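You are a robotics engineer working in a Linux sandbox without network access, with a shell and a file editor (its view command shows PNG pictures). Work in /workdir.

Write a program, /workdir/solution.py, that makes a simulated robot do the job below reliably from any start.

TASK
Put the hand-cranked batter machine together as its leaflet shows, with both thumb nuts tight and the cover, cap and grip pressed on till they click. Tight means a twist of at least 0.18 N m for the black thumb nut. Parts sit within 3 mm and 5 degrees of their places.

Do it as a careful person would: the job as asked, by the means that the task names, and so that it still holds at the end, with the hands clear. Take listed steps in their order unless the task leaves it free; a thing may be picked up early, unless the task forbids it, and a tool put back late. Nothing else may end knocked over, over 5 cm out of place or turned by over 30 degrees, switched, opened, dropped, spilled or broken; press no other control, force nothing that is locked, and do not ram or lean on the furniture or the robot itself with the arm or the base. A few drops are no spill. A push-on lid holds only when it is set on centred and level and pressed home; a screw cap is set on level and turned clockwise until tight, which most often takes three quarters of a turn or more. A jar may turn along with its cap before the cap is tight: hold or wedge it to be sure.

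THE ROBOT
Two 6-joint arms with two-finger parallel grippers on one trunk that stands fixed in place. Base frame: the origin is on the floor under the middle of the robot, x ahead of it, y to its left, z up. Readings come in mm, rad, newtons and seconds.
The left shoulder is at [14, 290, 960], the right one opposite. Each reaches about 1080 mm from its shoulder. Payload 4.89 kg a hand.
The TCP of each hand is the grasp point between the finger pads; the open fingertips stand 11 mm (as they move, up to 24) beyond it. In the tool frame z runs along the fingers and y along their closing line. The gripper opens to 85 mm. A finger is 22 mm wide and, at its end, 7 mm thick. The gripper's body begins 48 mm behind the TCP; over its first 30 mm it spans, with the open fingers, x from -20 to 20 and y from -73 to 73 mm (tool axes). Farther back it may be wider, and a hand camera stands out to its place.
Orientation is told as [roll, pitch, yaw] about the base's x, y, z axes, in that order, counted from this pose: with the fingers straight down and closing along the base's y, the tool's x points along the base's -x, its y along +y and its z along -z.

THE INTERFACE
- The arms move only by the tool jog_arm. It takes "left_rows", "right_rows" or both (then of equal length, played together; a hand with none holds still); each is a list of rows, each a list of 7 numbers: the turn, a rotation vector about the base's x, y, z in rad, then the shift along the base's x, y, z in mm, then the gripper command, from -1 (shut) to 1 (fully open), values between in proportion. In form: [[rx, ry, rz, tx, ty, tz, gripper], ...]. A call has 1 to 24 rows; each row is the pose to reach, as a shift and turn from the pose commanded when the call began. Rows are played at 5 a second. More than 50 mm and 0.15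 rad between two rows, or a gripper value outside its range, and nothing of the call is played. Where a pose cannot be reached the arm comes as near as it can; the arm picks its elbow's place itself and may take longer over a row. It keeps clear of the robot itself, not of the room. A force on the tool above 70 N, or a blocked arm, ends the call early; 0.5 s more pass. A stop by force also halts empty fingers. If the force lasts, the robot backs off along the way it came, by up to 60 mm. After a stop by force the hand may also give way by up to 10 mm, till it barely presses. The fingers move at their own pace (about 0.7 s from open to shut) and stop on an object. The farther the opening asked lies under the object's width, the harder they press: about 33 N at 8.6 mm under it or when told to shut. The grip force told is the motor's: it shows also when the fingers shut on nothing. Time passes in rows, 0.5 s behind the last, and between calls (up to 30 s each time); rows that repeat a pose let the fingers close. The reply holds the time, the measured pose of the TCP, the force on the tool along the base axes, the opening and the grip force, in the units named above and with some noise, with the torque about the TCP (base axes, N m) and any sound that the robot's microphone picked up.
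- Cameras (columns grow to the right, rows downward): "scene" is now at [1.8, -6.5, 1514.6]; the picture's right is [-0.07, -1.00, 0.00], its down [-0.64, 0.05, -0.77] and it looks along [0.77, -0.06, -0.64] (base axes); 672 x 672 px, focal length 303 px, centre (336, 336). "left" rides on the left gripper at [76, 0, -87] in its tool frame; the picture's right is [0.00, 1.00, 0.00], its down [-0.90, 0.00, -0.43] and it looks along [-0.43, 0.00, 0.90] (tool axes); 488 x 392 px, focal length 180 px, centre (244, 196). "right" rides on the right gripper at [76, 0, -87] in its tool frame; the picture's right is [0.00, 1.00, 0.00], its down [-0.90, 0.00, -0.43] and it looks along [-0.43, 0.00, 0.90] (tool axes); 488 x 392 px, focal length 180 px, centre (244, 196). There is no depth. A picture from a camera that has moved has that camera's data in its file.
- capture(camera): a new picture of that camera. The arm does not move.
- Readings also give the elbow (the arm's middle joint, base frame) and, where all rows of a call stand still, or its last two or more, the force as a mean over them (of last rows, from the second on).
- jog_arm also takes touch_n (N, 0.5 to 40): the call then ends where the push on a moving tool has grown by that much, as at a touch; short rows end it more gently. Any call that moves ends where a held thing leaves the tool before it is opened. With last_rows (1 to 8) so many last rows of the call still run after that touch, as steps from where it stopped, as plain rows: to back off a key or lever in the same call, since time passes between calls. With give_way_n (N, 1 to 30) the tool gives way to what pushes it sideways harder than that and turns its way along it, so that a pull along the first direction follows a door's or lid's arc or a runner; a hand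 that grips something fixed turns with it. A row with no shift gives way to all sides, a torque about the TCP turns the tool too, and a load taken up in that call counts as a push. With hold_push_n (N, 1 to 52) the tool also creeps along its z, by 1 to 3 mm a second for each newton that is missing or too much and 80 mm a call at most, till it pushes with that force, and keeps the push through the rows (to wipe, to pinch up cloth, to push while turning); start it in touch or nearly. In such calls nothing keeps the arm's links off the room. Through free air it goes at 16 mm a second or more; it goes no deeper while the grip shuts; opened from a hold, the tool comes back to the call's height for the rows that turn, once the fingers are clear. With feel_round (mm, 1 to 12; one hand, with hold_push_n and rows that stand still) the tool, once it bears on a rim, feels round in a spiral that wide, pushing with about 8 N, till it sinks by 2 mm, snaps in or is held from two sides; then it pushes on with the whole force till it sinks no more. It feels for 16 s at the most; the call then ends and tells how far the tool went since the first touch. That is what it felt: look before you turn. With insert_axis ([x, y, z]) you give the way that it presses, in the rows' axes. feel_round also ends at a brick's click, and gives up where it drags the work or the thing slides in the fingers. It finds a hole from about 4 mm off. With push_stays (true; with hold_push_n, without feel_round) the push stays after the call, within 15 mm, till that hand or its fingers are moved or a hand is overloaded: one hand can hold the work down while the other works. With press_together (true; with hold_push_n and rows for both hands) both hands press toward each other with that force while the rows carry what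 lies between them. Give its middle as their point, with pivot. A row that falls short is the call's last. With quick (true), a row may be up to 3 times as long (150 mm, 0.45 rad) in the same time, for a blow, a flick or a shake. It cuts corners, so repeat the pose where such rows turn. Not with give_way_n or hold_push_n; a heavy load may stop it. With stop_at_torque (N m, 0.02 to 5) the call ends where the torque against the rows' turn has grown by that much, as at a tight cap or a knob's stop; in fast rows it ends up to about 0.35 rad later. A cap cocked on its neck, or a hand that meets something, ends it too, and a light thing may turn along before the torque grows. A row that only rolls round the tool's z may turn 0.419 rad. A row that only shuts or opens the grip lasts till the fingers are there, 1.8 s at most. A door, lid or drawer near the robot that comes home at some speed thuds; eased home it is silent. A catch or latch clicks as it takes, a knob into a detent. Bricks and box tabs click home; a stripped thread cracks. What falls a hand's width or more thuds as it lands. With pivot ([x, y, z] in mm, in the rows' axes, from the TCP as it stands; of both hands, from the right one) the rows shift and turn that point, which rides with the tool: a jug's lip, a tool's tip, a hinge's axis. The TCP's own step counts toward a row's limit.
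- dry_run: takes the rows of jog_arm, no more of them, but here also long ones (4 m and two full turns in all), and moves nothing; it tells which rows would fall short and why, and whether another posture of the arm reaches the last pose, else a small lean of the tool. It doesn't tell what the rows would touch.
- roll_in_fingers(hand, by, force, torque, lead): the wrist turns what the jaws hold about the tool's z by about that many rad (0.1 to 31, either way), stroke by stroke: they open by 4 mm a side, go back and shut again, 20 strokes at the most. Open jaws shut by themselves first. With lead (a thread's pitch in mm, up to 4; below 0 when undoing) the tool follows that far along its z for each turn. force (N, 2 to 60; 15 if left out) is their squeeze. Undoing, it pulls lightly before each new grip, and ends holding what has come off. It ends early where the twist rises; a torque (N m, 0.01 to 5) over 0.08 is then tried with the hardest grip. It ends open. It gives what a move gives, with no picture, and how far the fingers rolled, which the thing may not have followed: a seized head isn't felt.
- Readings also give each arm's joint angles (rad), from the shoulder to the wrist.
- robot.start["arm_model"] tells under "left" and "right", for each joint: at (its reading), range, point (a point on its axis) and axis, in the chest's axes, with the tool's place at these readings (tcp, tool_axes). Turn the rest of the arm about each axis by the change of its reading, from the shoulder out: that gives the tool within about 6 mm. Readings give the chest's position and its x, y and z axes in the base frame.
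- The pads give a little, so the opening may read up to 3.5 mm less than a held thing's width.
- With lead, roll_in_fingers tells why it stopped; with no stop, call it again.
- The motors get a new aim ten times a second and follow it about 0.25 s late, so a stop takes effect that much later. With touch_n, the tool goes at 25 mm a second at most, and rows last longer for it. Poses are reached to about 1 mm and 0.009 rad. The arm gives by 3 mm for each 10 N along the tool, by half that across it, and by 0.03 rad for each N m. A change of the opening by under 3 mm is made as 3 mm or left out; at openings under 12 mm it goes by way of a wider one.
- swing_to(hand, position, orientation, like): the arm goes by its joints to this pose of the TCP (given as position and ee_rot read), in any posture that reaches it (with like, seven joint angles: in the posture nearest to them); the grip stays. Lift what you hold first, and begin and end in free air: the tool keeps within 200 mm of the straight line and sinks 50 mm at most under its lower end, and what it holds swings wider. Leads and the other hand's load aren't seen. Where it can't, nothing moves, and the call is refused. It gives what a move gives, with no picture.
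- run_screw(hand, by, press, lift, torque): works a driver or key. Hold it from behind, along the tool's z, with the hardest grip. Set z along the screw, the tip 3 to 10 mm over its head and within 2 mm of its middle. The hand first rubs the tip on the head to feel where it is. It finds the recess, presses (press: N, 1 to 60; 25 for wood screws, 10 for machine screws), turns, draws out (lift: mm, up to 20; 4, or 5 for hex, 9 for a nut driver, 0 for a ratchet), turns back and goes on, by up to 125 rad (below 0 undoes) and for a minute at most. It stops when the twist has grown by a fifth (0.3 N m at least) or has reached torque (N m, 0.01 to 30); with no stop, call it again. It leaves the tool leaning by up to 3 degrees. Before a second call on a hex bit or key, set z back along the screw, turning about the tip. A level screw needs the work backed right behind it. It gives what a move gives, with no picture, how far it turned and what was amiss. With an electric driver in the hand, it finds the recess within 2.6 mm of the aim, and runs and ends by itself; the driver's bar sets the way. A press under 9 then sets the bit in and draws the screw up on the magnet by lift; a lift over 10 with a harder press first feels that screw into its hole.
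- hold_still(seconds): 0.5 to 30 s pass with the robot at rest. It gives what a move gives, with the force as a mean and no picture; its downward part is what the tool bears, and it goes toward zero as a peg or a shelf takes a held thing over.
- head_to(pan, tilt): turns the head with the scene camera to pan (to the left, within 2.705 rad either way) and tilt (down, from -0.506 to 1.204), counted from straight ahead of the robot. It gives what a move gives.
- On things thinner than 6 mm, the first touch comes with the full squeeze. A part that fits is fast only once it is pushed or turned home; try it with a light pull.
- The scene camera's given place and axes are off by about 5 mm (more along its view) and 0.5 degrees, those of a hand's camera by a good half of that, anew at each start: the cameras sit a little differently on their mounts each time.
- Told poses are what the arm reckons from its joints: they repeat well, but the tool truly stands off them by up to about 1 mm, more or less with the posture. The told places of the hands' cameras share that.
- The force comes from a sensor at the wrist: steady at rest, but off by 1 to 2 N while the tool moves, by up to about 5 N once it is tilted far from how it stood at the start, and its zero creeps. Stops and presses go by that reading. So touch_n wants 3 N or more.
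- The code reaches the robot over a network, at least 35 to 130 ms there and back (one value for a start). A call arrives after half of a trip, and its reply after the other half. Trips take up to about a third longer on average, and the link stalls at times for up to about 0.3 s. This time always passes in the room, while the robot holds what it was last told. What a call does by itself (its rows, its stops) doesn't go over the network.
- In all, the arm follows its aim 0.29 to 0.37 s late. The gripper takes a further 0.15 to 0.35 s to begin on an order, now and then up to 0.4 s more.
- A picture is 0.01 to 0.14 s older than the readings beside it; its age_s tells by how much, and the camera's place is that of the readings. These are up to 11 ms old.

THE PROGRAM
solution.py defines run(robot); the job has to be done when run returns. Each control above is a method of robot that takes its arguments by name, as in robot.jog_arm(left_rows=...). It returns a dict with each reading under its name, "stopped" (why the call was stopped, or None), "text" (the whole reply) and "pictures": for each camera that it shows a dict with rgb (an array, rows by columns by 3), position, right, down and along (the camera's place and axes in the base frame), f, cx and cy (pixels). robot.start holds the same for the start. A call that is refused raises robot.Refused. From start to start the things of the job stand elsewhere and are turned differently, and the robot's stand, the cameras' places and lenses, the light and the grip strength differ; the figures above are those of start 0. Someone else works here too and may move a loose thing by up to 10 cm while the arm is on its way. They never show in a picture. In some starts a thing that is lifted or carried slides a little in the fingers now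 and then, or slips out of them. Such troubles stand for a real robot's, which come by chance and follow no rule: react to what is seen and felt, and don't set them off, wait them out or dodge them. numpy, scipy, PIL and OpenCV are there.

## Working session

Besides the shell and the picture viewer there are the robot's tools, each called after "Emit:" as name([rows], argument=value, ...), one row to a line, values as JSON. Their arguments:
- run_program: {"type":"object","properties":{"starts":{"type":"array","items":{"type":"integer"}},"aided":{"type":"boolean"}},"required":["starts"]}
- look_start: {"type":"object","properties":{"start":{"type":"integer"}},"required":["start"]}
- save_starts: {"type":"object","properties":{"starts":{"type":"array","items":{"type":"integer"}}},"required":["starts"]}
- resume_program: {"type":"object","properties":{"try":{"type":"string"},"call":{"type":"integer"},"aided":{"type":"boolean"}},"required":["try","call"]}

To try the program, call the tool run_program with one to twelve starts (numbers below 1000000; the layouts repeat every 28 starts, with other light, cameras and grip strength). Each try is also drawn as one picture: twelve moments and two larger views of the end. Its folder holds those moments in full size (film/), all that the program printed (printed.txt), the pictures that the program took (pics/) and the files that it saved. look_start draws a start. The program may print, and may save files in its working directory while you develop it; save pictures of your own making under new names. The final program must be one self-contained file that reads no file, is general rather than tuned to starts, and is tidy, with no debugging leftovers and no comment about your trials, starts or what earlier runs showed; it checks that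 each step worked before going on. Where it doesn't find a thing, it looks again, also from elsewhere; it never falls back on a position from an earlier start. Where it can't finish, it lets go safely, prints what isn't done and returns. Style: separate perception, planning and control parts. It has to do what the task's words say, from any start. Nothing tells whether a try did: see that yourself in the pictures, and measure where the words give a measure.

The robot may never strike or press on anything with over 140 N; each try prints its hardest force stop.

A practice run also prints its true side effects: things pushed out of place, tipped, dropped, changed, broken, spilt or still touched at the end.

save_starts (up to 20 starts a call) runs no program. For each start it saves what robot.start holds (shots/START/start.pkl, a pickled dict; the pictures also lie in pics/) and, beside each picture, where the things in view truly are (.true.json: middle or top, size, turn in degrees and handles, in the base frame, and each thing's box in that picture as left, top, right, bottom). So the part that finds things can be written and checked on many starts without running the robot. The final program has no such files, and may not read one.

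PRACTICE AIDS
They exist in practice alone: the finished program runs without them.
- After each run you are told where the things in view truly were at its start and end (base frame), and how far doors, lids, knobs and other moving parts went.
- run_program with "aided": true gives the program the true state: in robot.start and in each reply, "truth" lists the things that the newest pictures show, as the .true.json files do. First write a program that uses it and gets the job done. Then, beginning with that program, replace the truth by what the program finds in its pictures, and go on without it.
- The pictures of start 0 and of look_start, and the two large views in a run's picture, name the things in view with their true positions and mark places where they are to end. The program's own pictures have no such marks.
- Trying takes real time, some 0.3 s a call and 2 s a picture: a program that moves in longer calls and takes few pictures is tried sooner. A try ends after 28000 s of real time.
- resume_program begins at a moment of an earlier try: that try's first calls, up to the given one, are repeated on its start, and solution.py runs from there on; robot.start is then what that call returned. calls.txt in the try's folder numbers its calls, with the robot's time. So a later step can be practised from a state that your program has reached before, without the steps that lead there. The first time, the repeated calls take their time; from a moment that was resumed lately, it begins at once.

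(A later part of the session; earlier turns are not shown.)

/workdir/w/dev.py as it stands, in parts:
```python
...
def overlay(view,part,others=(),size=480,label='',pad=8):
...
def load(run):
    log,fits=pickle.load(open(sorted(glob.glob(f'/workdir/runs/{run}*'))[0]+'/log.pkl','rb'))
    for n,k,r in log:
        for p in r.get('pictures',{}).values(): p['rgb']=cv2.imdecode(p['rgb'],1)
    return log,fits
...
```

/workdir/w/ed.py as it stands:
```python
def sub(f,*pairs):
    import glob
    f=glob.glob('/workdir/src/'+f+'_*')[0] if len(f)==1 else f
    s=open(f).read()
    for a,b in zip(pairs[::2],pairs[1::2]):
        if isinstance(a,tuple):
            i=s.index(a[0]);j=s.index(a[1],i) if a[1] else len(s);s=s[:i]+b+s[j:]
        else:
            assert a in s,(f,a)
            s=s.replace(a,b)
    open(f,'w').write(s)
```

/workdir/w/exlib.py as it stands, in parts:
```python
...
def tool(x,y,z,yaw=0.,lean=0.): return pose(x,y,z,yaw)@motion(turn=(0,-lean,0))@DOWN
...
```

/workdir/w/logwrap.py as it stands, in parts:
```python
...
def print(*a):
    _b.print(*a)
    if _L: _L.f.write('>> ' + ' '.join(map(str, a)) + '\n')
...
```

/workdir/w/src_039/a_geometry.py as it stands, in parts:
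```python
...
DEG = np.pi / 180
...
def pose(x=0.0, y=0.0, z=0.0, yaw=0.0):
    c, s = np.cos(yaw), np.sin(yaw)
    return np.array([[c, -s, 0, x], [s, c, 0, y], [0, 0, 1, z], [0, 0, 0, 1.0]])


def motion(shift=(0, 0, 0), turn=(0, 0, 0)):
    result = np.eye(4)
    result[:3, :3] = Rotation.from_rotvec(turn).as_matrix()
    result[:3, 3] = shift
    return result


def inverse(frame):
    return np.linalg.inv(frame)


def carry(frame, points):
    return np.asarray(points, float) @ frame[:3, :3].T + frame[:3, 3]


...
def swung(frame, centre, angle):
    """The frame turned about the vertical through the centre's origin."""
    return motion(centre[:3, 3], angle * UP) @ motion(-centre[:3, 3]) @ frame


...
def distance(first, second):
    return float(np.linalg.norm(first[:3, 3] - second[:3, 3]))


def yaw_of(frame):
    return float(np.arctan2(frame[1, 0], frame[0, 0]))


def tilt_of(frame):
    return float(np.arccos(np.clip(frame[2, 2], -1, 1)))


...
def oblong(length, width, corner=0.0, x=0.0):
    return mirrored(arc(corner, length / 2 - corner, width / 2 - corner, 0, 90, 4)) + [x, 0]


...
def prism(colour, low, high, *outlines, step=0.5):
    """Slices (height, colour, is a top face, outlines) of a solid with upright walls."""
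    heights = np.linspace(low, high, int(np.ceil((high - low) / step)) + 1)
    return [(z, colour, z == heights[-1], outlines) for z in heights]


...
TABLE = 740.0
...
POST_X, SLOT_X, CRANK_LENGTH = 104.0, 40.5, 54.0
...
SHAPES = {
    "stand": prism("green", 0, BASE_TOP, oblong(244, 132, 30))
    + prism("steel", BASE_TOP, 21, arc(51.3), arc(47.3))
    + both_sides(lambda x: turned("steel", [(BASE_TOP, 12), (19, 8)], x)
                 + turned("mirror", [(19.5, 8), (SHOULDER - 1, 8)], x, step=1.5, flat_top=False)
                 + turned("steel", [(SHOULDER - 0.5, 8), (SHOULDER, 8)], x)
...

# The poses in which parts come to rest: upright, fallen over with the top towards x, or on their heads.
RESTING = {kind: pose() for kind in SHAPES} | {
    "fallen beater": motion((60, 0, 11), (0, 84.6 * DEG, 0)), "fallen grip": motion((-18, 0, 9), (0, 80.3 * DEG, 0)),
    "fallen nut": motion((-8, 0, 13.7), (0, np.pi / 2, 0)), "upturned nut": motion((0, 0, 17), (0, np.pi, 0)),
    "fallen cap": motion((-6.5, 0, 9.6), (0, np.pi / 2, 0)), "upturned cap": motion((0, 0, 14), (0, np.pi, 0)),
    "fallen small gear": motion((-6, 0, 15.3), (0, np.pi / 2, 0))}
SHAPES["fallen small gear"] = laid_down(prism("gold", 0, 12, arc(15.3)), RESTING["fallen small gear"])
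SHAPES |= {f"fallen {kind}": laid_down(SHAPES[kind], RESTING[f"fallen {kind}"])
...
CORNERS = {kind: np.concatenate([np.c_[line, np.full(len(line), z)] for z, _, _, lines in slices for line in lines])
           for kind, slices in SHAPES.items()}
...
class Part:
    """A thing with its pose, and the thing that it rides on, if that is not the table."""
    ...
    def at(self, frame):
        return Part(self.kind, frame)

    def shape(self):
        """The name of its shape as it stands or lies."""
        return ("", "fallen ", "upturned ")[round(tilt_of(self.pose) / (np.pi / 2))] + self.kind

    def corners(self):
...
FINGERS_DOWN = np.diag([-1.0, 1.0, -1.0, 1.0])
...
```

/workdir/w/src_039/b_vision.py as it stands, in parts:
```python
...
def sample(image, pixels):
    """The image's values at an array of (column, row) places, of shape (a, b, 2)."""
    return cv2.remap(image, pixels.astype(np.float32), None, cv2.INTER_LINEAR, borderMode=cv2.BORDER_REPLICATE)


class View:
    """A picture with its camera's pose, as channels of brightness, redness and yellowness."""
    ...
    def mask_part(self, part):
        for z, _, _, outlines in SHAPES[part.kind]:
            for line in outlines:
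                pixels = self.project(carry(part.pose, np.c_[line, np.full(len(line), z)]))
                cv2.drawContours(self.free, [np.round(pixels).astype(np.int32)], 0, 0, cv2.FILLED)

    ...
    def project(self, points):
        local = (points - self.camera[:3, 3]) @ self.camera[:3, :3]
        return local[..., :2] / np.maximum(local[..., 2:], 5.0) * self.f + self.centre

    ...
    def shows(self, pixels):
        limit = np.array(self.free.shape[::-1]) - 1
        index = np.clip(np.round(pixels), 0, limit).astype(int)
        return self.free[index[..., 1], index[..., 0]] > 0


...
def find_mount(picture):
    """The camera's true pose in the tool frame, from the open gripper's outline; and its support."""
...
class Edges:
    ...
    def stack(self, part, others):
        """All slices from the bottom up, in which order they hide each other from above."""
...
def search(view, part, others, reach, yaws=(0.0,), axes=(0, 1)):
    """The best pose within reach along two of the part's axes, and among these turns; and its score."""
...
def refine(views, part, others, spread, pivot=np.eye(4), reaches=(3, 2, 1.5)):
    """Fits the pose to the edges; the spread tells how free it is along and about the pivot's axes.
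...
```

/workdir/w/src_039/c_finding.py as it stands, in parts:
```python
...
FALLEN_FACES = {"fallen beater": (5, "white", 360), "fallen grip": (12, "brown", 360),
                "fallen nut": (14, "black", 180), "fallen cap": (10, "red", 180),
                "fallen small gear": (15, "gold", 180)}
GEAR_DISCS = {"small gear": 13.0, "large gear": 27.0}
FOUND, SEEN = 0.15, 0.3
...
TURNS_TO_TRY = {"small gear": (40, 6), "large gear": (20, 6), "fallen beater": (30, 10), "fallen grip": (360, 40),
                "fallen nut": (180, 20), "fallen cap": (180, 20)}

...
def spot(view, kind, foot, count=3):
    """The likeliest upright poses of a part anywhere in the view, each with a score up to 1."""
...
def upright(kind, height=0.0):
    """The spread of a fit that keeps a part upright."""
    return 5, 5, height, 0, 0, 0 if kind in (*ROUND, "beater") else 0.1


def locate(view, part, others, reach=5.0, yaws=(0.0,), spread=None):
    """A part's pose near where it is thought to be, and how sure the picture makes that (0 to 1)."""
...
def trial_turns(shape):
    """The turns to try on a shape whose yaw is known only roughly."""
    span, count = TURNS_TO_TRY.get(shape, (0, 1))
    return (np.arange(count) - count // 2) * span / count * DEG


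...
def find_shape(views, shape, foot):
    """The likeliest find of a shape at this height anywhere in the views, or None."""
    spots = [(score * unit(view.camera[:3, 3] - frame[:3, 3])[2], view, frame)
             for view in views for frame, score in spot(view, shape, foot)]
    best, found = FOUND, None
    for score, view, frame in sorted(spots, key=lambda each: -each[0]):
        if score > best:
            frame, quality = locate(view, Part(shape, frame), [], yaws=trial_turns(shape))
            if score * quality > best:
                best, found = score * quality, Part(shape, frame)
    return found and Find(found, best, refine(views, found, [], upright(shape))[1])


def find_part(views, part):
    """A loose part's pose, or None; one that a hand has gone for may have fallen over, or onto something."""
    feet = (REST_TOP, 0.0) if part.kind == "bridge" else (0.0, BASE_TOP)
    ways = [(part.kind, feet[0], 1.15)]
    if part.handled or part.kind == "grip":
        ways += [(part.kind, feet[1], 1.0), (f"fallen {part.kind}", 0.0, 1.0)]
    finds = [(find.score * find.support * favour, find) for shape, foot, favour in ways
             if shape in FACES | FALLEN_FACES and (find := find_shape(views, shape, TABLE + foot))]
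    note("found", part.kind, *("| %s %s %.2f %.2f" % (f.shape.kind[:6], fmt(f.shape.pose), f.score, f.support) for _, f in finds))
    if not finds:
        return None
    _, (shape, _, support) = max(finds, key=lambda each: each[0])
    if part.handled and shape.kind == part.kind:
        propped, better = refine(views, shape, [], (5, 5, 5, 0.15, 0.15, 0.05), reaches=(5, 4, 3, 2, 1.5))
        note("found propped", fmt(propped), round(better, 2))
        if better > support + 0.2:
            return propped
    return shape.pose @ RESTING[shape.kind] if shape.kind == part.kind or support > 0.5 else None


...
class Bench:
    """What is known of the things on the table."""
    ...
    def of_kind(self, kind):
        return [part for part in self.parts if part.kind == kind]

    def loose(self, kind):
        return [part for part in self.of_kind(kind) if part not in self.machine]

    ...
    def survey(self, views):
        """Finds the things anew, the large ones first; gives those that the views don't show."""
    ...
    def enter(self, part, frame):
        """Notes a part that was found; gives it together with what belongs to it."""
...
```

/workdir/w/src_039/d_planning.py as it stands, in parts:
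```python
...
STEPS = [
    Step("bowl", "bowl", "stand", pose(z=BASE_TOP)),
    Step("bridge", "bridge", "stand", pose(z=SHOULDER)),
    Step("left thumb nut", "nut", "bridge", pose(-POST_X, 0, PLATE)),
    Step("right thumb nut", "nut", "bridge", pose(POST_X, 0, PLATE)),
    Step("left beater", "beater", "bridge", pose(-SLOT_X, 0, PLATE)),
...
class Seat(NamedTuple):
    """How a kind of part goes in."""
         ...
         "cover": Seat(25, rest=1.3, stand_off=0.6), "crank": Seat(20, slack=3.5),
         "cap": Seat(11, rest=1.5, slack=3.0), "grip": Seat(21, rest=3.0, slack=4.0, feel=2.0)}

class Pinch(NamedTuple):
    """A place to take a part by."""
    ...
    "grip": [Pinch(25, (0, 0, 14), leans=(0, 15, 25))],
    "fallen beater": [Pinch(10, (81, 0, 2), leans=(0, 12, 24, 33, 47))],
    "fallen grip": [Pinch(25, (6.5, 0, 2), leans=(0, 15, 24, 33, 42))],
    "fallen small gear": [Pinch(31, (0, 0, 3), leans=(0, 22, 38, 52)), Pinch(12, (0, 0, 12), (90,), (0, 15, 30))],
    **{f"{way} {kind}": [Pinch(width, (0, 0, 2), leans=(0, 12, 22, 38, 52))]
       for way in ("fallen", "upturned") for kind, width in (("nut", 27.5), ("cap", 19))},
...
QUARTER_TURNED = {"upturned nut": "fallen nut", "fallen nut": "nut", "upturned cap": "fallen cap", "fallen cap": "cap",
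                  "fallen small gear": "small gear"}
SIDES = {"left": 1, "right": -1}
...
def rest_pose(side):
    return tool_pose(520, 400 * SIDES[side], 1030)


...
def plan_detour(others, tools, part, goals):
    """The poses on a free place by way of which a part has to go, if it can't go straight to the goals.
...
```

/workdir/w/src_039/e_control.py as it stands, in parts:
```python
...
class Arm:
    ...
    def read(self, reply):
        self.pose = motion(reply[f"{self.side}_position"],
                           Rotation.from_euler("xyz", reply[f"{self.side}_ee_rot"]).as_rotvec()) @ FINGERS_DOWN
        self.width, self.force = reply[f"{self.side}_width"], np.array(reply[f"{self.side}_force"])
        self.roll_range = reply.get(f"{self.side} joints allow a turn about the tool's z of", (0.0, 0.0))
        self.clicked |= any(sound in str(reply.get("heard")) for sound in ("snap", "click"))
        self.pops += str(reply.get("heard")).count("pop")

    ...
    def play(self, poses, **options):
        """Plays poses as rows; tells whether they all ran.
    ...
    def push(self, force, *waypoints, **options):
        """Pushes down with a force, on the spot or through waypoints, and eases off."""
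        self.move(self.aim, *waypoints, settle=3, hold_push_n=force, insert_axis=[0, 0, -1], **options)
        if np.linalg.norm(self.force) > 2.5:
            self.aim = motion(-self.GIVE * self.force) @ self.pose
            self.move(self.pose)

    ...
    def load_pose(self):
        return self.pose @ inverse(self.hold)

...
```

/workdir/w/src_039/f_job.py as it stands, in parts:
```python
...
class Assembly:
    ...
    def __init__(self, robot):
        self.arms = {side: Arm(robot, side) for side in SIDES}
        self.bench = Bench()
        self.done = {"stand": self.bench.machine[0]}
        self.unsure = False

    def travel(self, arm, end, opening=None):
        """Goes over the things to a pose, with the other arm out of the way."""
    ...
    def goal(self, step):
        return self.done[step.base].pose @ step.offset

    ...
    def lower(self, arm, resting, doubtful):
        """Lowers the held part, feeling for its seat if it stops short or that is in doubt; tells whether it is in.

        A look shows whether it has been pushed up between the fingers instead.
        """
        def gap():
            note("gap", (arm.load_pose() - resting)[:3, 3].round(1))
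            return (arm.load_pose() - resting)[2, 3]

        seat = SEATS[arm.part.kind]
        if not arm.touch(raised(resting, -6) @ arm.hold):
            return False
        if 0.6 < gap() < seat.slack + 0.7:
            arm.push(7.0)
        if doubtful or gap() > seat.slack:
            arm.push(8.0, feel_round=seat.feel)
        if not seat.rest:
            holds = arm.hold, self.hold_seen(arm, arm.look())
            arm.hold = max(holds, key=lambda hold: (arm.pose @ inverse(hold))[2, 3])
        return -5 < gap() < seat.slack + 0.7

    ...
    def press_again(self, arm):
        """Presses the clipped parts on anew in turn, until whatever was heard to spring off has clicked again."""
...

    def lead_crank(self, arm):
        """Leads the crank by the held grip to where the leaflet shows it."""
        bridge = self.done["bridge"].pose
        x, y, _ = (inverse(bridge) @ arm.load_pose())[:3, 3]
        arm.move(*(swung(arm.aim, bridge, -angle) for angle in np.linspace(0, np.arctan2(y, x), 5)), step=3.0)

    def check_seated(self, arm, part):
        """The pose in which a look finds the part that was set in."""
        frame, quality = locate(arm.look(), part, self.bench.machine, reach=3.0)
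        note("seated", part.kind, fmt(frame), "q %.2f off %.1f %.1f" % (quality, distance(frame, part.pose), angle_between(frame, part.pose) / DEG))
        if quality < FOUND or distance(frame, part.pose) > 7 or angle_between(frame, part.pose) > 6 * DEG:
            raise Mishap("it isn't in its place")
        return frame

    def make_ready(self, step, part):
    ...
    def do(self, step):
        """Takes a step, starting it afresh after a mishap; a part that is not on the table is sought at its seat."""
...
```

```bash
cd /workdir; sed -n 1,30p w/dev.py | cut -c1-170; python - <<'EOF'
import glob,cv2,numpy as np,json
def crop(f,P,r,s):
    p=json.load(open(f[:-3]+'json'));im=cv2.imread(f);d=np.array(P)-p['position']
    u=p['cx']+p['f']*d@p['right']/(d@p['along']);v=p['cy']+p['f']*d@p['down']/(d@p['along'])
    return cv2.resize(cv2.getRectSubPix(im,(2*r,2*r),(u,v)),(s,s),interpolation=cv2.INTER_CUBIC)
f=sorted(glob.glob('/workdir/runs/039_start222/pics/*.png'))
a=[crop(x,(885,-139,748),60,300) for x in f[-4:]]
f=sorted(glob.glob('/workdir/runs/039_start224/pics/*.png'))
b=[crop(x,(686,87,750),r,300) for x,r in zip((f[-3],f[-2],f[-1],f[-21]),(30,30,60,60))]
cv2.imwrite('/workdir/w/v222.png',np.vstack([np.hstack(a),np.hstack(b)]))
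EOF
```

```text
import sys,glob,pickle,time,json,os
sys.path.insert(0,'/workdir/w')
from PIL import Image,ImageDraw
from vt import ld,tile
note=print
for _f in sorted(glob.glob('/workdir/src/[a-e]*.py')): exec(compile(open(_f).read(),_f,'exec'))
np.set_printoptions(precision=2,suppress=True,linewidth=170)
def overlay(view,part,others=(),size=480,label='',pad=8):
    e=Edges(view,part,others,most=3000);px=e.pixels(part.pose)
    if not len(px): px=np.array([[0,0],[487,391]])
    c=(px.min(0)+px.max(0))/2;h=(px.max(0)-px.min(0)).max()/2+pad;s=size/2/h
    M=np.array([[s,0,size/2-c[0]*s],[0,s,size/2-c[1]*s]])
    im=Image.fromarray(cv2.warpAffine((np.clip(view.rgb*.65,0,1)**.8*255).astype('u1'),M,(size,size),flags=cv2.INTER_CUBIC));d=ImageDraw.Draw(im)
    for p,k in zip(px,e.contrast.any(1)):
        x,y=M@[*p,1];d.point((round(x),round(y)),fill=(0,255,255) if k else (255,0,255))
    d.text((2,2),label,fill=(255,255,0));return im
def fmt(T): return '%.2f %.2f %.2f yaw %.2f tilt %.2f'%(*T[:3,3],yaw_of(T)/DEG,tilt_of(T)/DEG)
def load(run):
    log,fits=pickle.load(open(sorted(glob.glob(f'/workdir/runs/{run}*'))[0]+'/log.pkl','rb'))
    for n,k,r in log:
        for p in r.get('pictures',{}).values(): p['rgb']=cv2.imdecode(p['rgb'],1)
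    return log,fits
def shots(log):
    out=[];last=None
    for i,(n,k,r) in enumerate(log):
        if 'left_position' in r:last=r
        if n=='capture': c=k['camera'];out.append(dict(i=i,side=c,pic=r['pictures'][c],width=last.get(c+'_width'),truth=r.get('truth'),last=last))
    return out
KINDS={'batter machine stand':'stand','enamel batter bowl':'bowl','gear bridge':'bridge','paddle beater':'beater','small gear':'small gear','large gear':'large gear','cra
def true_parts(things):
```

View /workdir/w/v222.png

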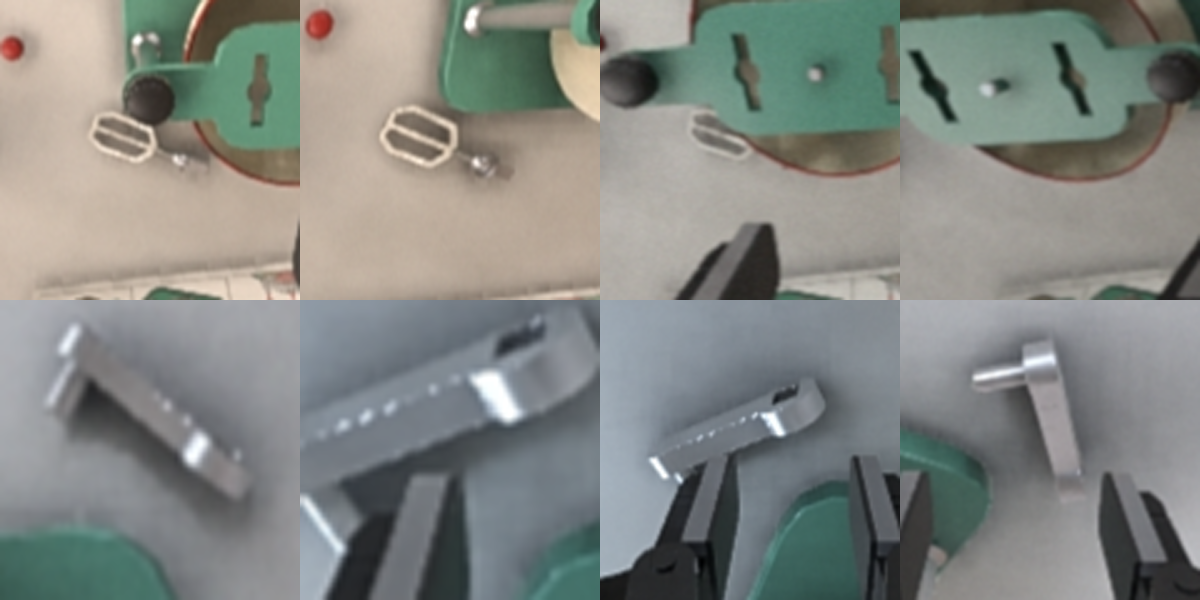

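```bash
cd /workdir && cat > w/t230.py <<'EOF'
exec(open('/workdir/w/dev.py').read())
note=lambda *a:None
def pic(f):
    p=json.load(open(f[:-3]+'json'));p['rgb']=cv2.imread(f)[...,::-1];return p
fs=[f for f in sorted(glob.glob('/workdir/runs/039_start230/pics/*.png')) if '000_' not in f]
mounts={s:max([find_mount(pic(f)) for f in fs[:4] if s in f],key=lambda m:m[1])[0] for s in SIDES}
B=pose(763.3,-2.3,864,-90*DEG)
parts=dict(bridge=Part('bridge',B),l=Part('small gear',B@pose(-SLOT_X,0,13,np.pi)),r=Part('small gear',B@pose(SLOT_X,0,13)),g=Part('large gear',B@pose(0,0,10)),c=Part('crank',B@pose(0,0,39.3)))
ims=[]
for f in fs[-38:]:
    s='left' if 'left' in f else 'right';v=View(pic(f),mounts[s],40)
    if np.linalg.norm((v.tool-B)[:2,3])>75: continue
    out=f[-13:-4]+' tool %.1f %.1f %.1f yaw %.1f'%(*v.tool[:3,3],yaw_of(v.tool@FINGERS_DOWN)/DEG)
    for k in 'lrgc':
        p=parts[k];fr,q=locate(v,p,[parts['bridge']],3.0,np.arange(-8,9,2)*DEG)
        if q>.3: out+=' | %s %.1f (%.2f)'%(k,yaw_of(inverse(p.pose)@fr)/DEG,q)
    print(out)
EOF
python w/t230.py; awk '$1>=196' runs/039_start230/calls.txt | awk '{printf "%s%s ", ($4=="capture")?"C"$1:"", ($4=="capture")?"":sprintf("%.0f",$2-t); t=$2}'
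```

```text
209_right tool 763.3 -43.0 1026.2 yaw -0.3
215_right tool 762.3 -43.2 906.6 yaw 0.2 | c -4.5 (0.36)
218_right tool 762.9 -44.0 941.2 yaw 0.2
236_right tool 761.3 41.3 953.3 yaw -59.7 | c 1.6 (0.51)
240_right tool 761.6 42.3 905.7 yaw -60.2 | l -0.2 (0.50) | c 3.8 (0.34)
243_right tool 761.4 41.5 940.7 yaw -60.2 | l -0.2 (0.70) | c -8.9 (0.41)
257_right tool 765.6 -43.2 950.5 yaw 0.2 | l -0.4 (0.64)
261_right tool 765.8 -43.6 903.4 yaw 0.1 | l -0.3 (0.67) | r 0.2 (0.62) | c -7.7 (0.37)
264_right tool 766.1 -43.9 938.0 yaw 0.1 | l -0.1 (0.72) | r 0.1 (0.65)
278_right tool 786.8 -3.2 976.7 yaw 0.3 | l 0.2 (0.46) | r 0.2 (0.58)
282_right tool 764.5 -2.7 929.0 yaw 0.3 | l -0.8 (0.67) | r 0.4 (0.58) | g 0.2 (0.43)
285_right tool 764.4 -2.6 963.7 yaw 0.3 | l -0.1 (0.57) | r -0.1 (0.53) | g 0.1 (0.61)
297_right tool 774.4 -48.4 975.4 yaw -78.0 | l -0.0 (0.65) | g 0.1 (0.65)
314_right tool 763.3 -3.3 954.4 yaw -78.4 | c 1.1 (0.32)
325_right tool 764.3 -27.6 977.5 yaw -89.2
332_right tool 764.5 -27.3 930.7 yaw -89.2 | c -5.1 (0.35)
335_right tool 764.2 -27.3 964.7 yaw -89.2 | c 0.3 (0.35)
346_right tool 764.8 -3.1 978.3 yaw 15.0 | c 0.3 (0.47)
364_right tool 764.9 0.1 979.6 yaw 14.9 | c -0.8 (0.46)
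375_right tool 765.3 -58.3 998.5 yaw 15.4 | c -1.0 (0.33)
393_right tool 764.3 -59.3 999.2 yaw 15.1 | c -4.8 (0.31)
522 2 C198 2 1 5 C202 2 2 C205 4 2 3 C209 3 C211 1 2 2 C215 2 5 C218 2 1 5 C222 2 2 C225 4 1 3 C229 3 C231 1 2 2 C235 2 6 C238 2 1 4 C242 2 2 C245 4 2 3 C249 1 2 2 C253 2 5 C256 3 1 5 1 2 1 2 1 2 2 1 2 2 1 2 C272 4 2 2 C276 1 2 2 C280 2 5 C283 2 1 5 2 1 C289 3 2 C292 5 1 3 C296 1 2 2 C300 1 6 C303 1 1 3 9 1 2 1 1 1 2 2 1 2 1 1 2 C320 4 1 2 C324 1 2 2 C328 1 5 C331 3 1 5 1 1 2 1 2 1 2 2 1 2 1 1 2 C348 4 
```

```bash
cd /workdir && python - <<'EOF'
s=open('w/t230.py').read()
s=s[:s.index("    for k in 'lrgc'")].replace('fs[-38:]','fs[-17:]')+'''    for k in 'lrg':
        p=parts[k];fr,_=search(v,p,[],2.0,np.arange(-8,9,1)*DEG);fr,q=refine([v],p.at(fr),[],upright(p.kind))
        out+=' | %s %.1f (%.2f)'%(k,yaw_of(inverse(p.pose)@fr)/DEG,q)
    print(out)
    x,y=np.meshgrid(np.arange(-65,70,.3),np.arange(32,-32,-.3))
    im=sample(v.rgb,v.project(carry(B,np.stack([x,y,0*x+25],-1))));im=(np.clip(im*.65,0,1)*255).astype('u1')[...,::-1].copy();cv2.putText(im,f[-13:-10],(2,14),0,.5,(0,255,255));ims.append(im)
ims=ims[-9:]
cv2.imwrite('/workdir/w/v230.png',np.vstack([np.hstack(ims[i:i+3]) for i in (0,3,6)]))
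'''
exec(s)
EOF
```

```text
297_right tool 774.4 -48.4 975.4 yaw -78.0 | l -0.1 (0.72) | r -0.2 (0.52) | g 0.1 (0.67)
314_right tool 763.3 -3.3 954.4 yaw -78.4 | l 0.6 (0.54) | r -0.1 (0.65) | g 0.2 (0.62)
325_right tool 764.3 -27.6 977.5 yaw -89.2 | l -0.7 (0.73) | r 3.4 (0.21) | g 0.1 (0.46)
332_right tool 764.5 -27.3 930.7 yaw -89.2 | l -0.2 (0.64) | r -0.9 (0.14) | g 0.3 (0.54)
335_right tool 764.2 -27.3 964.7 yaw -89.2 | l -0.1 (0.73) | r -0.4 (0.28) | g 0.3 (0.49)
346_right tool 764.8 -3.1 978.3 yaw 15.0 | l -0.2 (0.52) | r 6.5 (0.23) | g 0.6 (0.36)
364_right tool 764.9 0.1 979.6 yaw 14.9 | l -2.7 (0.50) | r 1.3 (0.35) | g 3.2 (0.38)
375_right tool 765.3 -58.3 998.5 yaw 15.4 | l -4.6 (0.43) | r 2.3 (0.33) | g 4.3 (0.36)
393_right tool 764.3 -59.3 999.2 yaw 15.1 | l -4.5 (0.37) | r -10.1 (0.30) | g -4.0 (0.25)
```

View /workdir/w/v230.png

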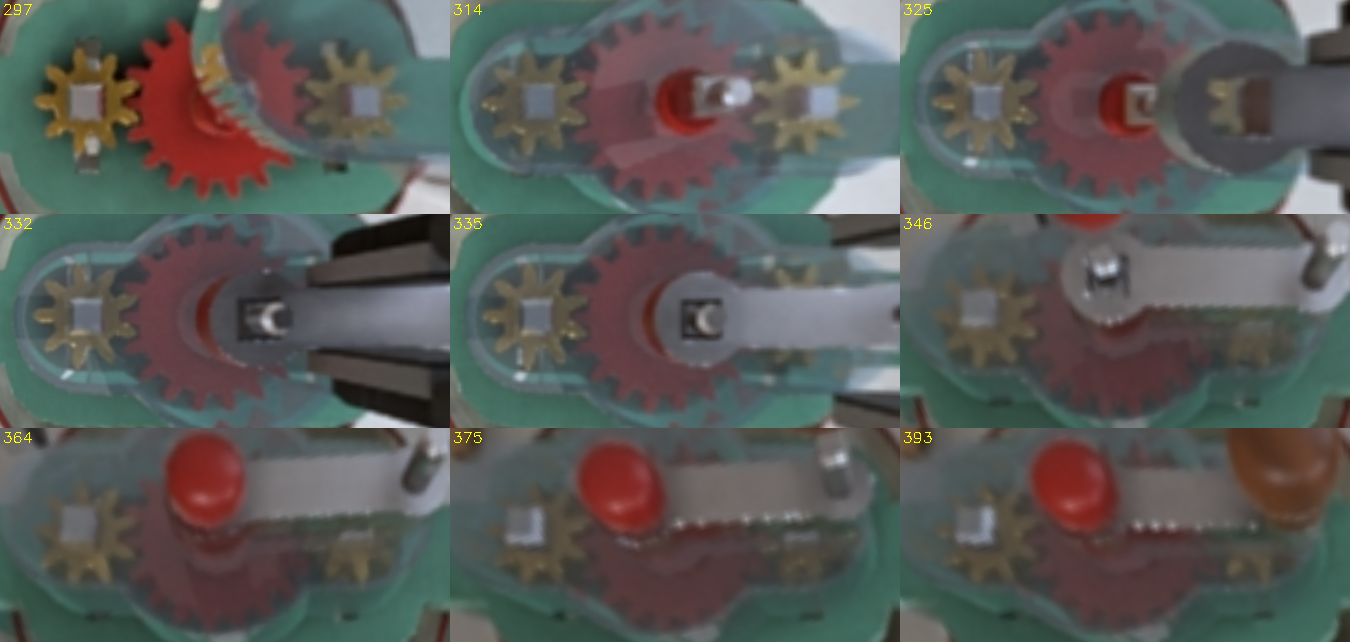

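```bash
cd /workdir && python - <<'EOF'
exec(open('w/ed.py').read())
sub('a',
'''# The poses in which parts come to rest: upright, fallen over with the top towards x, or on their heads.
''','''
def crank_on_edge(side):
    """Slices of the crank as it lies on one of its edges, with the pin towards x."""
    outline = np.array([[-4.5, -38], [4.5, -38], [4.5, 23.5], [25, 23.5], [25, 30.5], [4.5, 30.5], [4.5, 35], [-4.5, 35]])
    return (prism("steel", 3, 7, oblong(9, 69))[:-1] + prism("steel", 7, 12, outline * [1, side])[:-1]
            + prism("steel", 12, 18, oblong(9, 69) - [0, 3 * side])[:-1]
            + prism("steel", 18, 23.5, oblong(9, 15) - [0, 27 * side])[:-1])


# The poses in which parts come to rest: upright, fallen over with the top towards x, or on their heads.
CRANK_EDGES = {"fallen crank": 1, "other way fallen crank": -1}
''',
'''SHAPES["fallen small gear"] =''','''RESTING |= {shape: motion((-4.5, -27 * side, 12), (0, np.pi / 2, 0)) @ pose(yaw=86.8 * DEG * side)
            for shape, side in CRANK_EDGES.items()}
SHAPES |= {shape: crank_on_edge(side) for shape, side in CRANK_EDGES.items()}
SHAPES["fallen small gear"] =''',
'''        return ("", "fallen ", "upturned ")[round(tilt_of(self.pose) / (np.pi / 2))] + self.kind
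''','''        shapes = [shape for shape in RESTING if shape.endswith(self.kind)]
        return max(shapes, key=lambda shape: RESTING[shape][2, :3] @ self.pose[2, :3])
''')
sub('a','''    outline = np.array([[-4.5, -38], [4.5, -38], [4.5, 23.5], [25, 23.5], [25, 30.5], [4.5, 30.5], [4.5, 35], [-4.5, 35]])
''','''    outline = np.c_[[-4.5, 4.5, 4.5, 25, 25, 4.5, 4.5, -4.5], [-38, -38, 23.5, 23.5, 30.5, 30.5, 35, 35]]
''')
sub('c',
'''"fallen small gear": (15, "gold", 180)}''','''"fallen small gear": (15, "gold", 180), **dict.fromkeys(CRANK_EDGES, (11, "steel", 360))}''',
'''[(part.kind, feet[1], 1.0), (f"fallen {part.kind}", 0.0, 1.0)]
''','''[(part.kind, feet[1], 1.0)]
        ways += [(shape, 0.0, 1.0) for shape in FALLEN_FACES if shape.endswith(part.kind)]
''')
sub('d',
'''leans=(0, 12, 24, 33, 47))],''','''leans=(0, 12, 24, 33, 47)), Pinch(7, (38, 0, 2), leans=(0, 15, 30)),
                      Pinch(40, (0, 0, 1), leans=(0, 15, 30))],''',
'''    **{f"{way} {kind}"''','''    **{shape: [Pinch(8, (13, 27 * side, 2), leans=(38, 52)), Pinch(9, (0, -5 * side, 4), (90,), (0, 15, 30))]
       for shape, side in CRANK_EDGES.items()},
    **{f"{way} {kind}"''',
'''"fallen small gear": "small gear"}''','''"fallen small gear": "small gear", **dict.fromkeys(CRANK_EDGES, "crank")}''',
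'''"cap": Seat(11, rest=1.5, slack=3.0)''','''"cap": Seat(11, rest=1.5, slack=3.0, feel=2.5)''')
sub('f',
'''        self.unsure = False

''','''        self.unsure = False         # of where the loose things are
        self.dragged = False        # the meshed gears may have been turned

''',
'''            arm.push(8.0, feel_round=seat.feel)
''','''            arm.push(8.0, feel_round=seat.feel)
            self.dragged = "right small gear" in self.done
''',
('    def lead_crank','    def check_seated'),
'''    def lead_crank(self, arm):
        """Leads the crank by the held grip to where the leaflet shows it.

        If the gears may have been turned, it gets there in ever smaller swings, which centre them in their play.
        """
        bridge = self.done["bridge"].pose
        x, y, _ = (inverse(bridge) @ arm.load_pose())[:3, 3]
        start = np.arctan2(y, x)
        widest = 10 if self.dragged or abs(start) > 5.5 * DEG else 0
        ends = [start] + [(-1) ** size * size * DEG for size in range(widest, -1, -1)]
        arm.play([swung(arm.aim, bridge, angle - start) for first, last in itertools.pairwise(ends)
                  for angle in np.linspace(first, last, 3 + int(abs(last - first) / (4 * DEG)))])

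''')
EOF
cat > w/t224.py <<'EOF'
exec(open('/workdir/w/dev.py').read())
note=lambda *a: print(*a) if a[0]=='found propped' or a[:2]==('found','crank') or a[0]=='plan' else None
fmt=lambda T:'%.0f %.0f %.0f y%.0f t%.0f'%(*T[:3,3],yaw_of(T)/DEG,tilt_of(T)/DEG)
def pic(f):
    p=json.load(open(f[:-3]+'json'));p['rgb']=cv2.imread(f)[...,::-1];return p
def side(f): return 'left' if 'left' in f else 'right'
for run in sys.argv[1:]:
    fs=[f for f in sorted(glob.glob(f'/workdir/runs/{run}/pics/*.png')) if '000_' not in f]
    mounts={s:max([find_mount(pic(f)) for f in fs[:4] if s in f],key=lambda m:m[1])[0] for s in SIDES}
    V=lambda f:View(pic(f),mounts[side(f)],85)
    p0=np.array(pic(fs[0])['position']);starts=[i for i,f in enumerate(fs) if np.linalg.norm(json.load(open(f[:-3]+'json'))['position']-p0)<5]
    B=Bench();c=B.of_kind('crank')[0];c.handled=True;print(run,starts)
    B.survey([V(f) for f in fs[:4]])
    for i in starts[-5:] if '224' in run else starts[-1:] if len(starts)>1 else []:
        views=[V(f) for f in fs[i:i+4]];st=B.machine[0]
        others=[B.leaflet,st,Part('bowl',st.pose@pose(z=16)),Part('bridge',st.pose@pose(z=124)),Part('cover',st.pose@pose(z=134))]+B.of_kind('holder')+B.of_kind('rest')
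        for v in views:
            for o in others: v.mask_part(o)
        t=time.time();c.pose=find_part(views,c);print('  ->',c.shape(),carry(c.pose,(25.5,0,15)).round(1),'%.0fs'%(time.time()-t))
    if '224' in run:
        tools={s:rest_pose(s) for s in SIDES};d=plan_detour(others,tools,c,[st.pose@pose(z=163.3)]);print(len(d),Part('crank',d[0]).shape())
EOF
python w/t224.py 039_start224 > w/o1.txt 2>&1 & python w/t224.py 035_start210 035_start212 > w/o2.txt 2>&1 & python w/t224.py 039_start225 039_start227 039_start228 039_start229 > w/o3.txt 2>&1; wait; cat w/o[123].txt | cut -c1-200
```

```text
039_start224 [0, 5, 21, 57, 80, 86, 92, 99, 105]
found crank | crank 652 131 740 y-77 t0 0.49 0.74 | crank 654 135 756 y-77 t0 0.38 0.39 | fallen 671 110 740 y-164 t0 0.37 0.50 | other  672 115 740 y-171 t0 0.38 0.43
found propped 652 131 740 y-77 t1 0.76
found crank | crank 661 69 740 y48 t0 0.26 0.39 | crank 667 69 756 y50 t0 0.23 0.29 | fallen 799 -153 740 y96 t0 0.34 0.66 | other  804 -153 740 y98 t0 0.37 0.71
  -> other way fallen crank [ 801.3 -142.4  750.6] 32s
found crank | crank 670 60 740 y48 t0 0.29 0.43 | crank 672 61 756 y47 t0 0.23 0.31 | fallen 786 -154 740 y95 t0 0.33 0.61 | other  802 -153 740 y97 t0 0.36 0.63
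  -> other way fallen crank [ 799.  -142.3  750.6] 30s
found crank | crank 671 63 740 y55 t0 0.28 0.43 | crank 675 75 756 y50 t0 0.20 0.30 | fallen 798 -154 740 y96 t0 0.33 0.67 | other  694 94 740 y139 t0 0.37 0.45
  -> fallen crank [ 799.  -143.2  750.6] 28s
found crank | crank 676 71 740 y50 t0 0.27 0.35 | crank 678 66 756 y56 t0 0.22 0.32 | fallen 802 -153 740 y98 t0 0.35 0.67 | other  694 94 740 y140 t0 0.36 0.41
  -> fallen crank [ 802.3 -142.5  750.6] 21s
found crank | crank 675 67 740 y56 t0 0.25 0.38 | crank 678 76 756 y48 t0 0.24 0.25 | fallen 800 -153 740 y97 t0 0.34 0.67 | other  804 -153 740 y98 t0 0.36 0.65
  -> other way fallen crank [ 801.  -142.4  750.6] 18s
13 other way fallen crank
035_start210 [0, 6, 62]
found crank | crank 648 121 740 y-88 t0 0.55 0.71 | crank 651 130 756 y-89 t0 0.38 0.45 | fallen 835 -80 740 y177 t0 0.37 0.67 | other  836 -66 740 y176 t0 0.32 0.75
found propped 648 122 742 y-88 t5 0.75
found crank | crank 662 95 740 y-48 t0 0.55 0.74 | crank 664 99 756 y-48 t0 0.47 0.42 | fallen 779 90 740 y-99 t0 0.28 0.55 | other  832 -99 740 y176 t0 0.31 0.77
found propped 662 95 740 y-48 t6 0.74
  -> crank [679.2  75.6 755. ] 31s
035_start212 [0, 58]
found crank | crank 616 102 740 y-100 t0 0.55 0.71 | crank 620 108 756 y-100 t0 0.44 0.36 | fallen 886 -297 740 y-94 t0 0.31 0.45 | other  626 80 740 y164 t0 0.27 0.42
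found propped 616 103 740 y-100 t3 0.69
found crank | crank 628 99 740 y-100 t0 0.61 0.73 | crank 631 102 756 y-99 t0 0.50 0.39 | fallen 637 66 740 y171 t0 0.28 0.44 | other  638 77 740 y167 t0 0.29 0.46
found propped 627 99 741 y-99 t7 0.72
  -> crank [623.6  73.9 755. ] 27s
039_start225 [0]
found crank | crank 636 142 740 y-87 t0 0.44 0.56 | crank 639 144 756 y-89 t0 0.29 0.46 | fallen 859 -59 740 y161 t0 0.26 0.53 | other  652 123 740 y177 t0 0.32 0.43
found propped 636 143 741 y-87 t6 0.61
039_start227 [0]
found crank | crank 631 132 740 y-66 t0 0.39 0.66 | crank 634 134 756 y-67 t0 0.30 0.47 | fallen 829 -79 740 y180 t0 0.34 0.64 | other  829 -75 740 y178 t0 0.34 0.61
found propped 632 132 741 y-68 t4 0.69
039_start228 [0]
found crank | crank 613 98 740 y-78 t0 0.33 0.57 | crank 617 96 756 y-77 t0 0.26 0.40 | fallen 860 -79 740 y-165 t0 0.29 0.54 | other  969 -35 740 y-1 t0 0.28 0.66
found propped 613 99 742 y-79 t5 0.67
039_start229 [0]
found crank | crank 647 111 740 y-89 t0 0.53 0.60 | crank 650 115 756 y-89 t0 0.47 0.50 | fallen 1005 -168 740 y-1 t0 0.32 0.49 | other  662 92 740 y176 t0 0.34 0.51
found propped 648 112 743 y-90 t5 0.66
```

```bash
cd /workdir && cat > w/t224b.py <<'EOF'
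s=open('/workdir/w/t224.py').read();exec(s[:s.index('for run in')])
fs=[f for f in sorted(glob.glob('/workdir/runs/039_start224/pics/*.png')) if '000_' not in f]
mounts={s:max([find_mount(pic(f)) for f in fs[:4] if s in f],key=lambda m:m[1])[0] for s in SIDES}
V=lambda f:View(pic(f),mounts[side(f)],85)
K='other way fallen crank';ims=[]
views=[V(f) for f in fs[105:109]]
for v in views:
    p=Part(K,pose(678,94,740,-39*DEG));fr,q=locate(v,p,[],8.0)
    print(fmt(fr),round(q,2),[(fmt(f),round(s,2)) for f,s in spot(v,K,740,8) if distance(f,p.pose)<40])
    ims.append(np.array(overlay(v,p.at(fr),size=300)))
print(refine(views,p.at(fr),[],upright(K))[1])
cv2.imwrite('/workdir/w/v224.png',np.hstack(ims)[...,::-1])
EOF
python w/t224b.py
```

```text
676 91 740 y-39 t0 0.63 [('695 93 740 y142 t0', 0.45)]
678 94 740 y-39 t0 0.0 []
675 92 740 y-38 t0 0.71 [('693 99 740 y142 t0', 0.45)]
677 92 740 y-39 t0 0.9 [('695 97 740 y142 t0', 0.55)]
0.6849015317286652
```

View /workdir/w/v224.png

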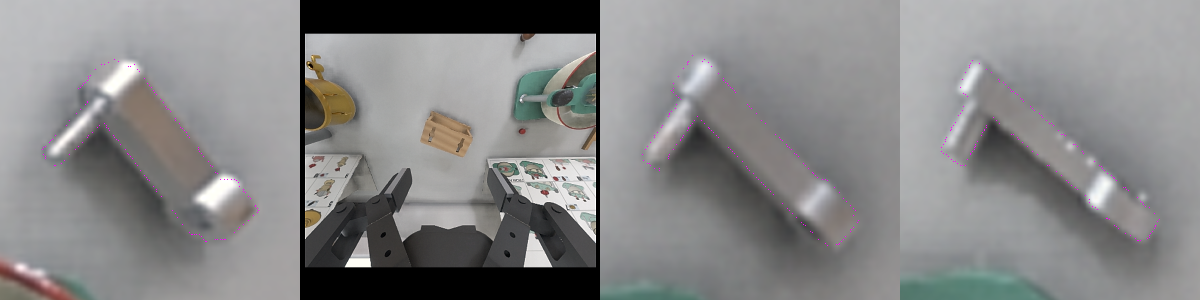

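```bash
cd /workdir && python - <<'EOF'
exec(open('w/ed.py').read())
sub('c',
'''"fallen cap": (180, 20)}''','''"fallen cap": (180, 20), **dict.fromkeys(CRANK_EDGES, (360, 2))}''',
'''    best, found = FOUND, None
''','''    best, found, reach = FOUND, None, 5.0
    if shape in CRANK_EDGES:    # a bare, slim bar: its own shadow and the rims of other things look much like it
        reach = 22.0
        spots = [(score, view, frame) for score, view, frame in spots
                 if view.shows(view.project(carry(frame, CORNERS[shape]))).mean() > 0.9]
''',
'''locate(view, Part(shape, frame), [], yaws=trial_turns(shape))''','''locate(view, Part(shape, frame), [], reach, trial_turns(shape))''')
sub('w/t224.py',"Part('cover',st.pose@pose(z=134))]","Part('cover',st.pose@pose(z=134)),Part('nut',st.pose@pose(104,0,134)),Part('nut',st.pose@pose(-104,0,134)),Part('large gear',st.pose@pose(0,0,134))]+B.of_kind('grip')+B.of_kind('cap')","a[0]=='found propped' or ","")
EOF
python w/t224.py 039_start224 > w/o1.txt 2>&1 & python w/t224.py 035_start210 035_start212 > w/o2.txt 2>&1 & python w/t224.py 039_start225 039_start227 039_start228 039_start229 > w/o3.txt 2>&1 & python w/t224.py 039_start230 039_start232 039_start234 039_start235 > w/o4.txt 2>&1; wait; cat w/o[1234].txt | sed 's/ t0//g; s/found crank | //' | cut -c1-200
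```

```text
039_start224 [0, 5, 21, 57, 80, 86, 92, 99, 105]
crank 652 131 740 y-77 0.49 0.74 | crank 654 135 756 y-77 0.38 0.39 | fallen 671 110 740 y-164 0.37 0.50 | other  672 115 740 y-171 0.38 0.43
crank 661 69 740 y48 0.26 0.39 | crank 667 69 756 y50 0.23 0.29 | fallen 799 -153 740 y96 0.34 0.66 | other  668 91 740 y-41 0.40 0.75
  -> other way fallen crank [676.9  85.1 750.6] 35s
crank 670 60 740 y48 0.29 0.43 | crank 672 61 756 y47 0.23 0.31 | fallen 693 83 740 y-44 0.31 0.44 | other  676 82 740 y-43 0.42 0.69
  -> other way fallen crank [684.6  76.3 750.6] 31s
crank 671 63 740 y55 0.28 0.43 | crank 675 75 756 y50 0.20 0.30 | fallen 798 -154 740 y96 0.33 0.67 | other  677 92 740 y-39 0.48 0.76
  -> other way fallen crank [685.9  86.6 750.6] 31s
crank 676 71 740 y50 0.27 0.35 | crank 678 66 756 y56 0.22 0.32 | fallen 689 88 740 y141 0.27 0.42 | other  677 92 740 y-40 0.47 0.68
  -> other way fallen crank [686.1  86.5 750.6] 29s
crank 675 67 740 y56 0.25 0.38 | crank 678 76 756 y48 0.24 0.25 | fallen 796 -153 740 y95 0.33 0.68 | other  677 92 740 y-40 0.44 0.68
  -> other way fallen crank [686.3  86.5 750.6] 26s
13 other way fallen crank
035_start210 [0, 6, 62]
crank 648 121 740 y-88 0.55 0.71 | crank 651 130 756 y-89 0.38 0.45 | fallen 662 98 740 y-175 0.30 0.52 | other  836 -66 740 y176 0.32 0.75
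crank 662 95 740 y-48 0.55 0.74 | crank 664 99 756 y-48 0.47 0.42 | fallen 864 -376 740 y-31 0.30 0.83 | other  833 -81 740 y176 0.27 0.71
  -> crank [679.2  75.6 755. ] 33s
035_start212 [0, 58]
crank 616 102 740 y-100 0.55 0.71 | crank 620 108 756 y-100 0.44 0.36 | fallen 833 -396 740 y-6 0.32 0.97 | other  624 74 740 y167 0.27 0.44
crank 628 99 740 y-100 0.61 0.73 | crank 631 102 756 y-99 0.50 0.39 | fallen 825 -64 740 y-174 0.31 1.00 | other  637 69 740 y168 0.32 0.51
  -> crank [623.6  73.9 755. ] 34s
039_start225 [0]
crank 636 142 740 y-87 0.44 0.56 | crank 639 144 756 y-89 0.29 0.46 | fallen 859 -59 740 y161 0.26 0.53 | other  652 123 740 y177 0.32 0.43
039_start227 [0]
crank 631 132 740 y-66 0.39 0.66 | crank 634 134 756 y-67 0.30 0.47 | fallen 658 109 740 y-157 0.31 0.47 | other  829 -92 740 y178 0.42 0.60
039_start228 [0]
crank 613 98 740 y-78 0.33 0.57 | crank 617 96 756 y-77 0.26 0.40 | fallen 633 76 740 y-166 0.26 0.40 | other  633 74 740 y-173 0.28 0.50
039_start229 [0]
crank 647 111 740 y-89 0.53 0.60 | crank 650 115 756 y-89 0.47 0.50 | fallen 893 446 740 y-180 0.25 0.40 | other  662 92 740 y176 0.34 0.51
039_start230 [0]
crank 618 130 740 y-101 0.52 0.58 | crank 623 135 756 y-101 0.41 0.40 | fallen 837 43 740 y-178 0.34 0.62 | other  627 100 740 y166 0.39 0.49
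039_start232 [0]
crank 634 107 740 y-91 0.24 0.50 | crank 621 106 756 y-90 0.31 0.43 | fallen 635 73 740 y179 0.36 0.55 | other  634 75 740 y180 0.41 0.62
039_start234 [0]
crank 693 90 740 y-70 0.53 0.64 | crank 694 94 756 y-70 0.46 0.39 | fallen 715 69 740 y-158 0.30 0.45 | other  713 78 740 y-161 0.35 0.52
039_start235 [0]
crank 668 93 740 y-110 0.45 0.69 | crank 670 97 756 y-111 0.35 0.37 | fallen 674 70 740 y160 0.33 0.44 | other  674 69 740 y158 0.44 0.52
```

```bash
cd /workdir && python - <<'EOF'
exec(open('w/ed.py').read())
sub('c','''[(shape, 0.0, 1.0) for shape in FALLEN_FACES if shape.endswith(part.kind)]''','''[(shape, 0.0, 0.5 if shape in CRANK_EDGES else 1.0)
                 for shape in FALLEN_FACES if shape.endswith(part.kind)]''')
EOF
cat > w/mkprobe.py <<'EOF'
import sys
stand,holder,rest,n,last,lost=[eval(a) for a in sys.argv[1:7]]
open('/workdir/w/probe.py','w').write(f'''
_RESUME = b'x'
def _resumed(self):
    P = lambda v, z=0: pose(v[0], v[1], TABLE + z, v[2] * DEG)
    B = self.bench
    B.machine[0].pose = P({stand})
    B.enter(B.of_kind('holder')[0], P({holder}))
    B.enter(B.of_kind('bridge')[0], P({rest}, 12))
    for step in STEPS[:{n}]:
        part = B.loose(step.kind)[0]
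        part.pose, part.base, part.handled = self.goal(step), self.done[step.base], True
        B.machine.append(part); self.done[step.name] = part
    a = B.loose(STEPS[{n}].kind)[0]; a.handled = True
    if a.pose is None: a.pose = P({lost})
    self.unsure = self.dragged = True
    for step in STEPS[{n}:{last}]:
        self.do(step)
        for arm in self.arms.values(): self.press_again(arm)
''')
EOF
f(){ awk -v a=$2 -v b=$3 '$1>=a&&$1<=b' runs/039_start$1/calls.txt | awk '{printf "%s%s ", ($4=="capture")?"C"$1:"", ($4=="capture")?"":sprintf("%.1f",$2-t); t=$2}'; echo; }
f 222 135 175; grep capture runs/039_start224/calls.txt | sed -n '78,82p' | tr '\n' ';'; echo; f 224 395 435
```

```text
334.9 2.0 4.5 1.4 3.7 1.4 3.5 1.3 27.4 1.5 C145 5.2 1.1 3.6 C149 1.2 2.1 1.6 C153 5.2 4.6 1.3 1.6 2.0 1.5 C160 2.9 C162 3.6 1.7 1.5 3.4 C167 2.9 C169 26.5 1.7 1.8 2.9 C174 1.9 
376 913.4 s capture;380 921.4 s capture;384 926.1 s capture;391 939.5 s capture;393 942.7 s capture;
950.5 C396 2.7 C398 22.4 1.7 1.6 3.9 C403 2.4 1.3 1.1 C407 1.0 2.3 2.0 1.6 1.5 1.9 1.7 2.6 C416 2.9 C418 3.6 3.9 C421 2.8 C423 20.7 1.6 2.5 C427 3.2 C429 1.0 2.4 2.5 1.9 1.6 4.0 
```

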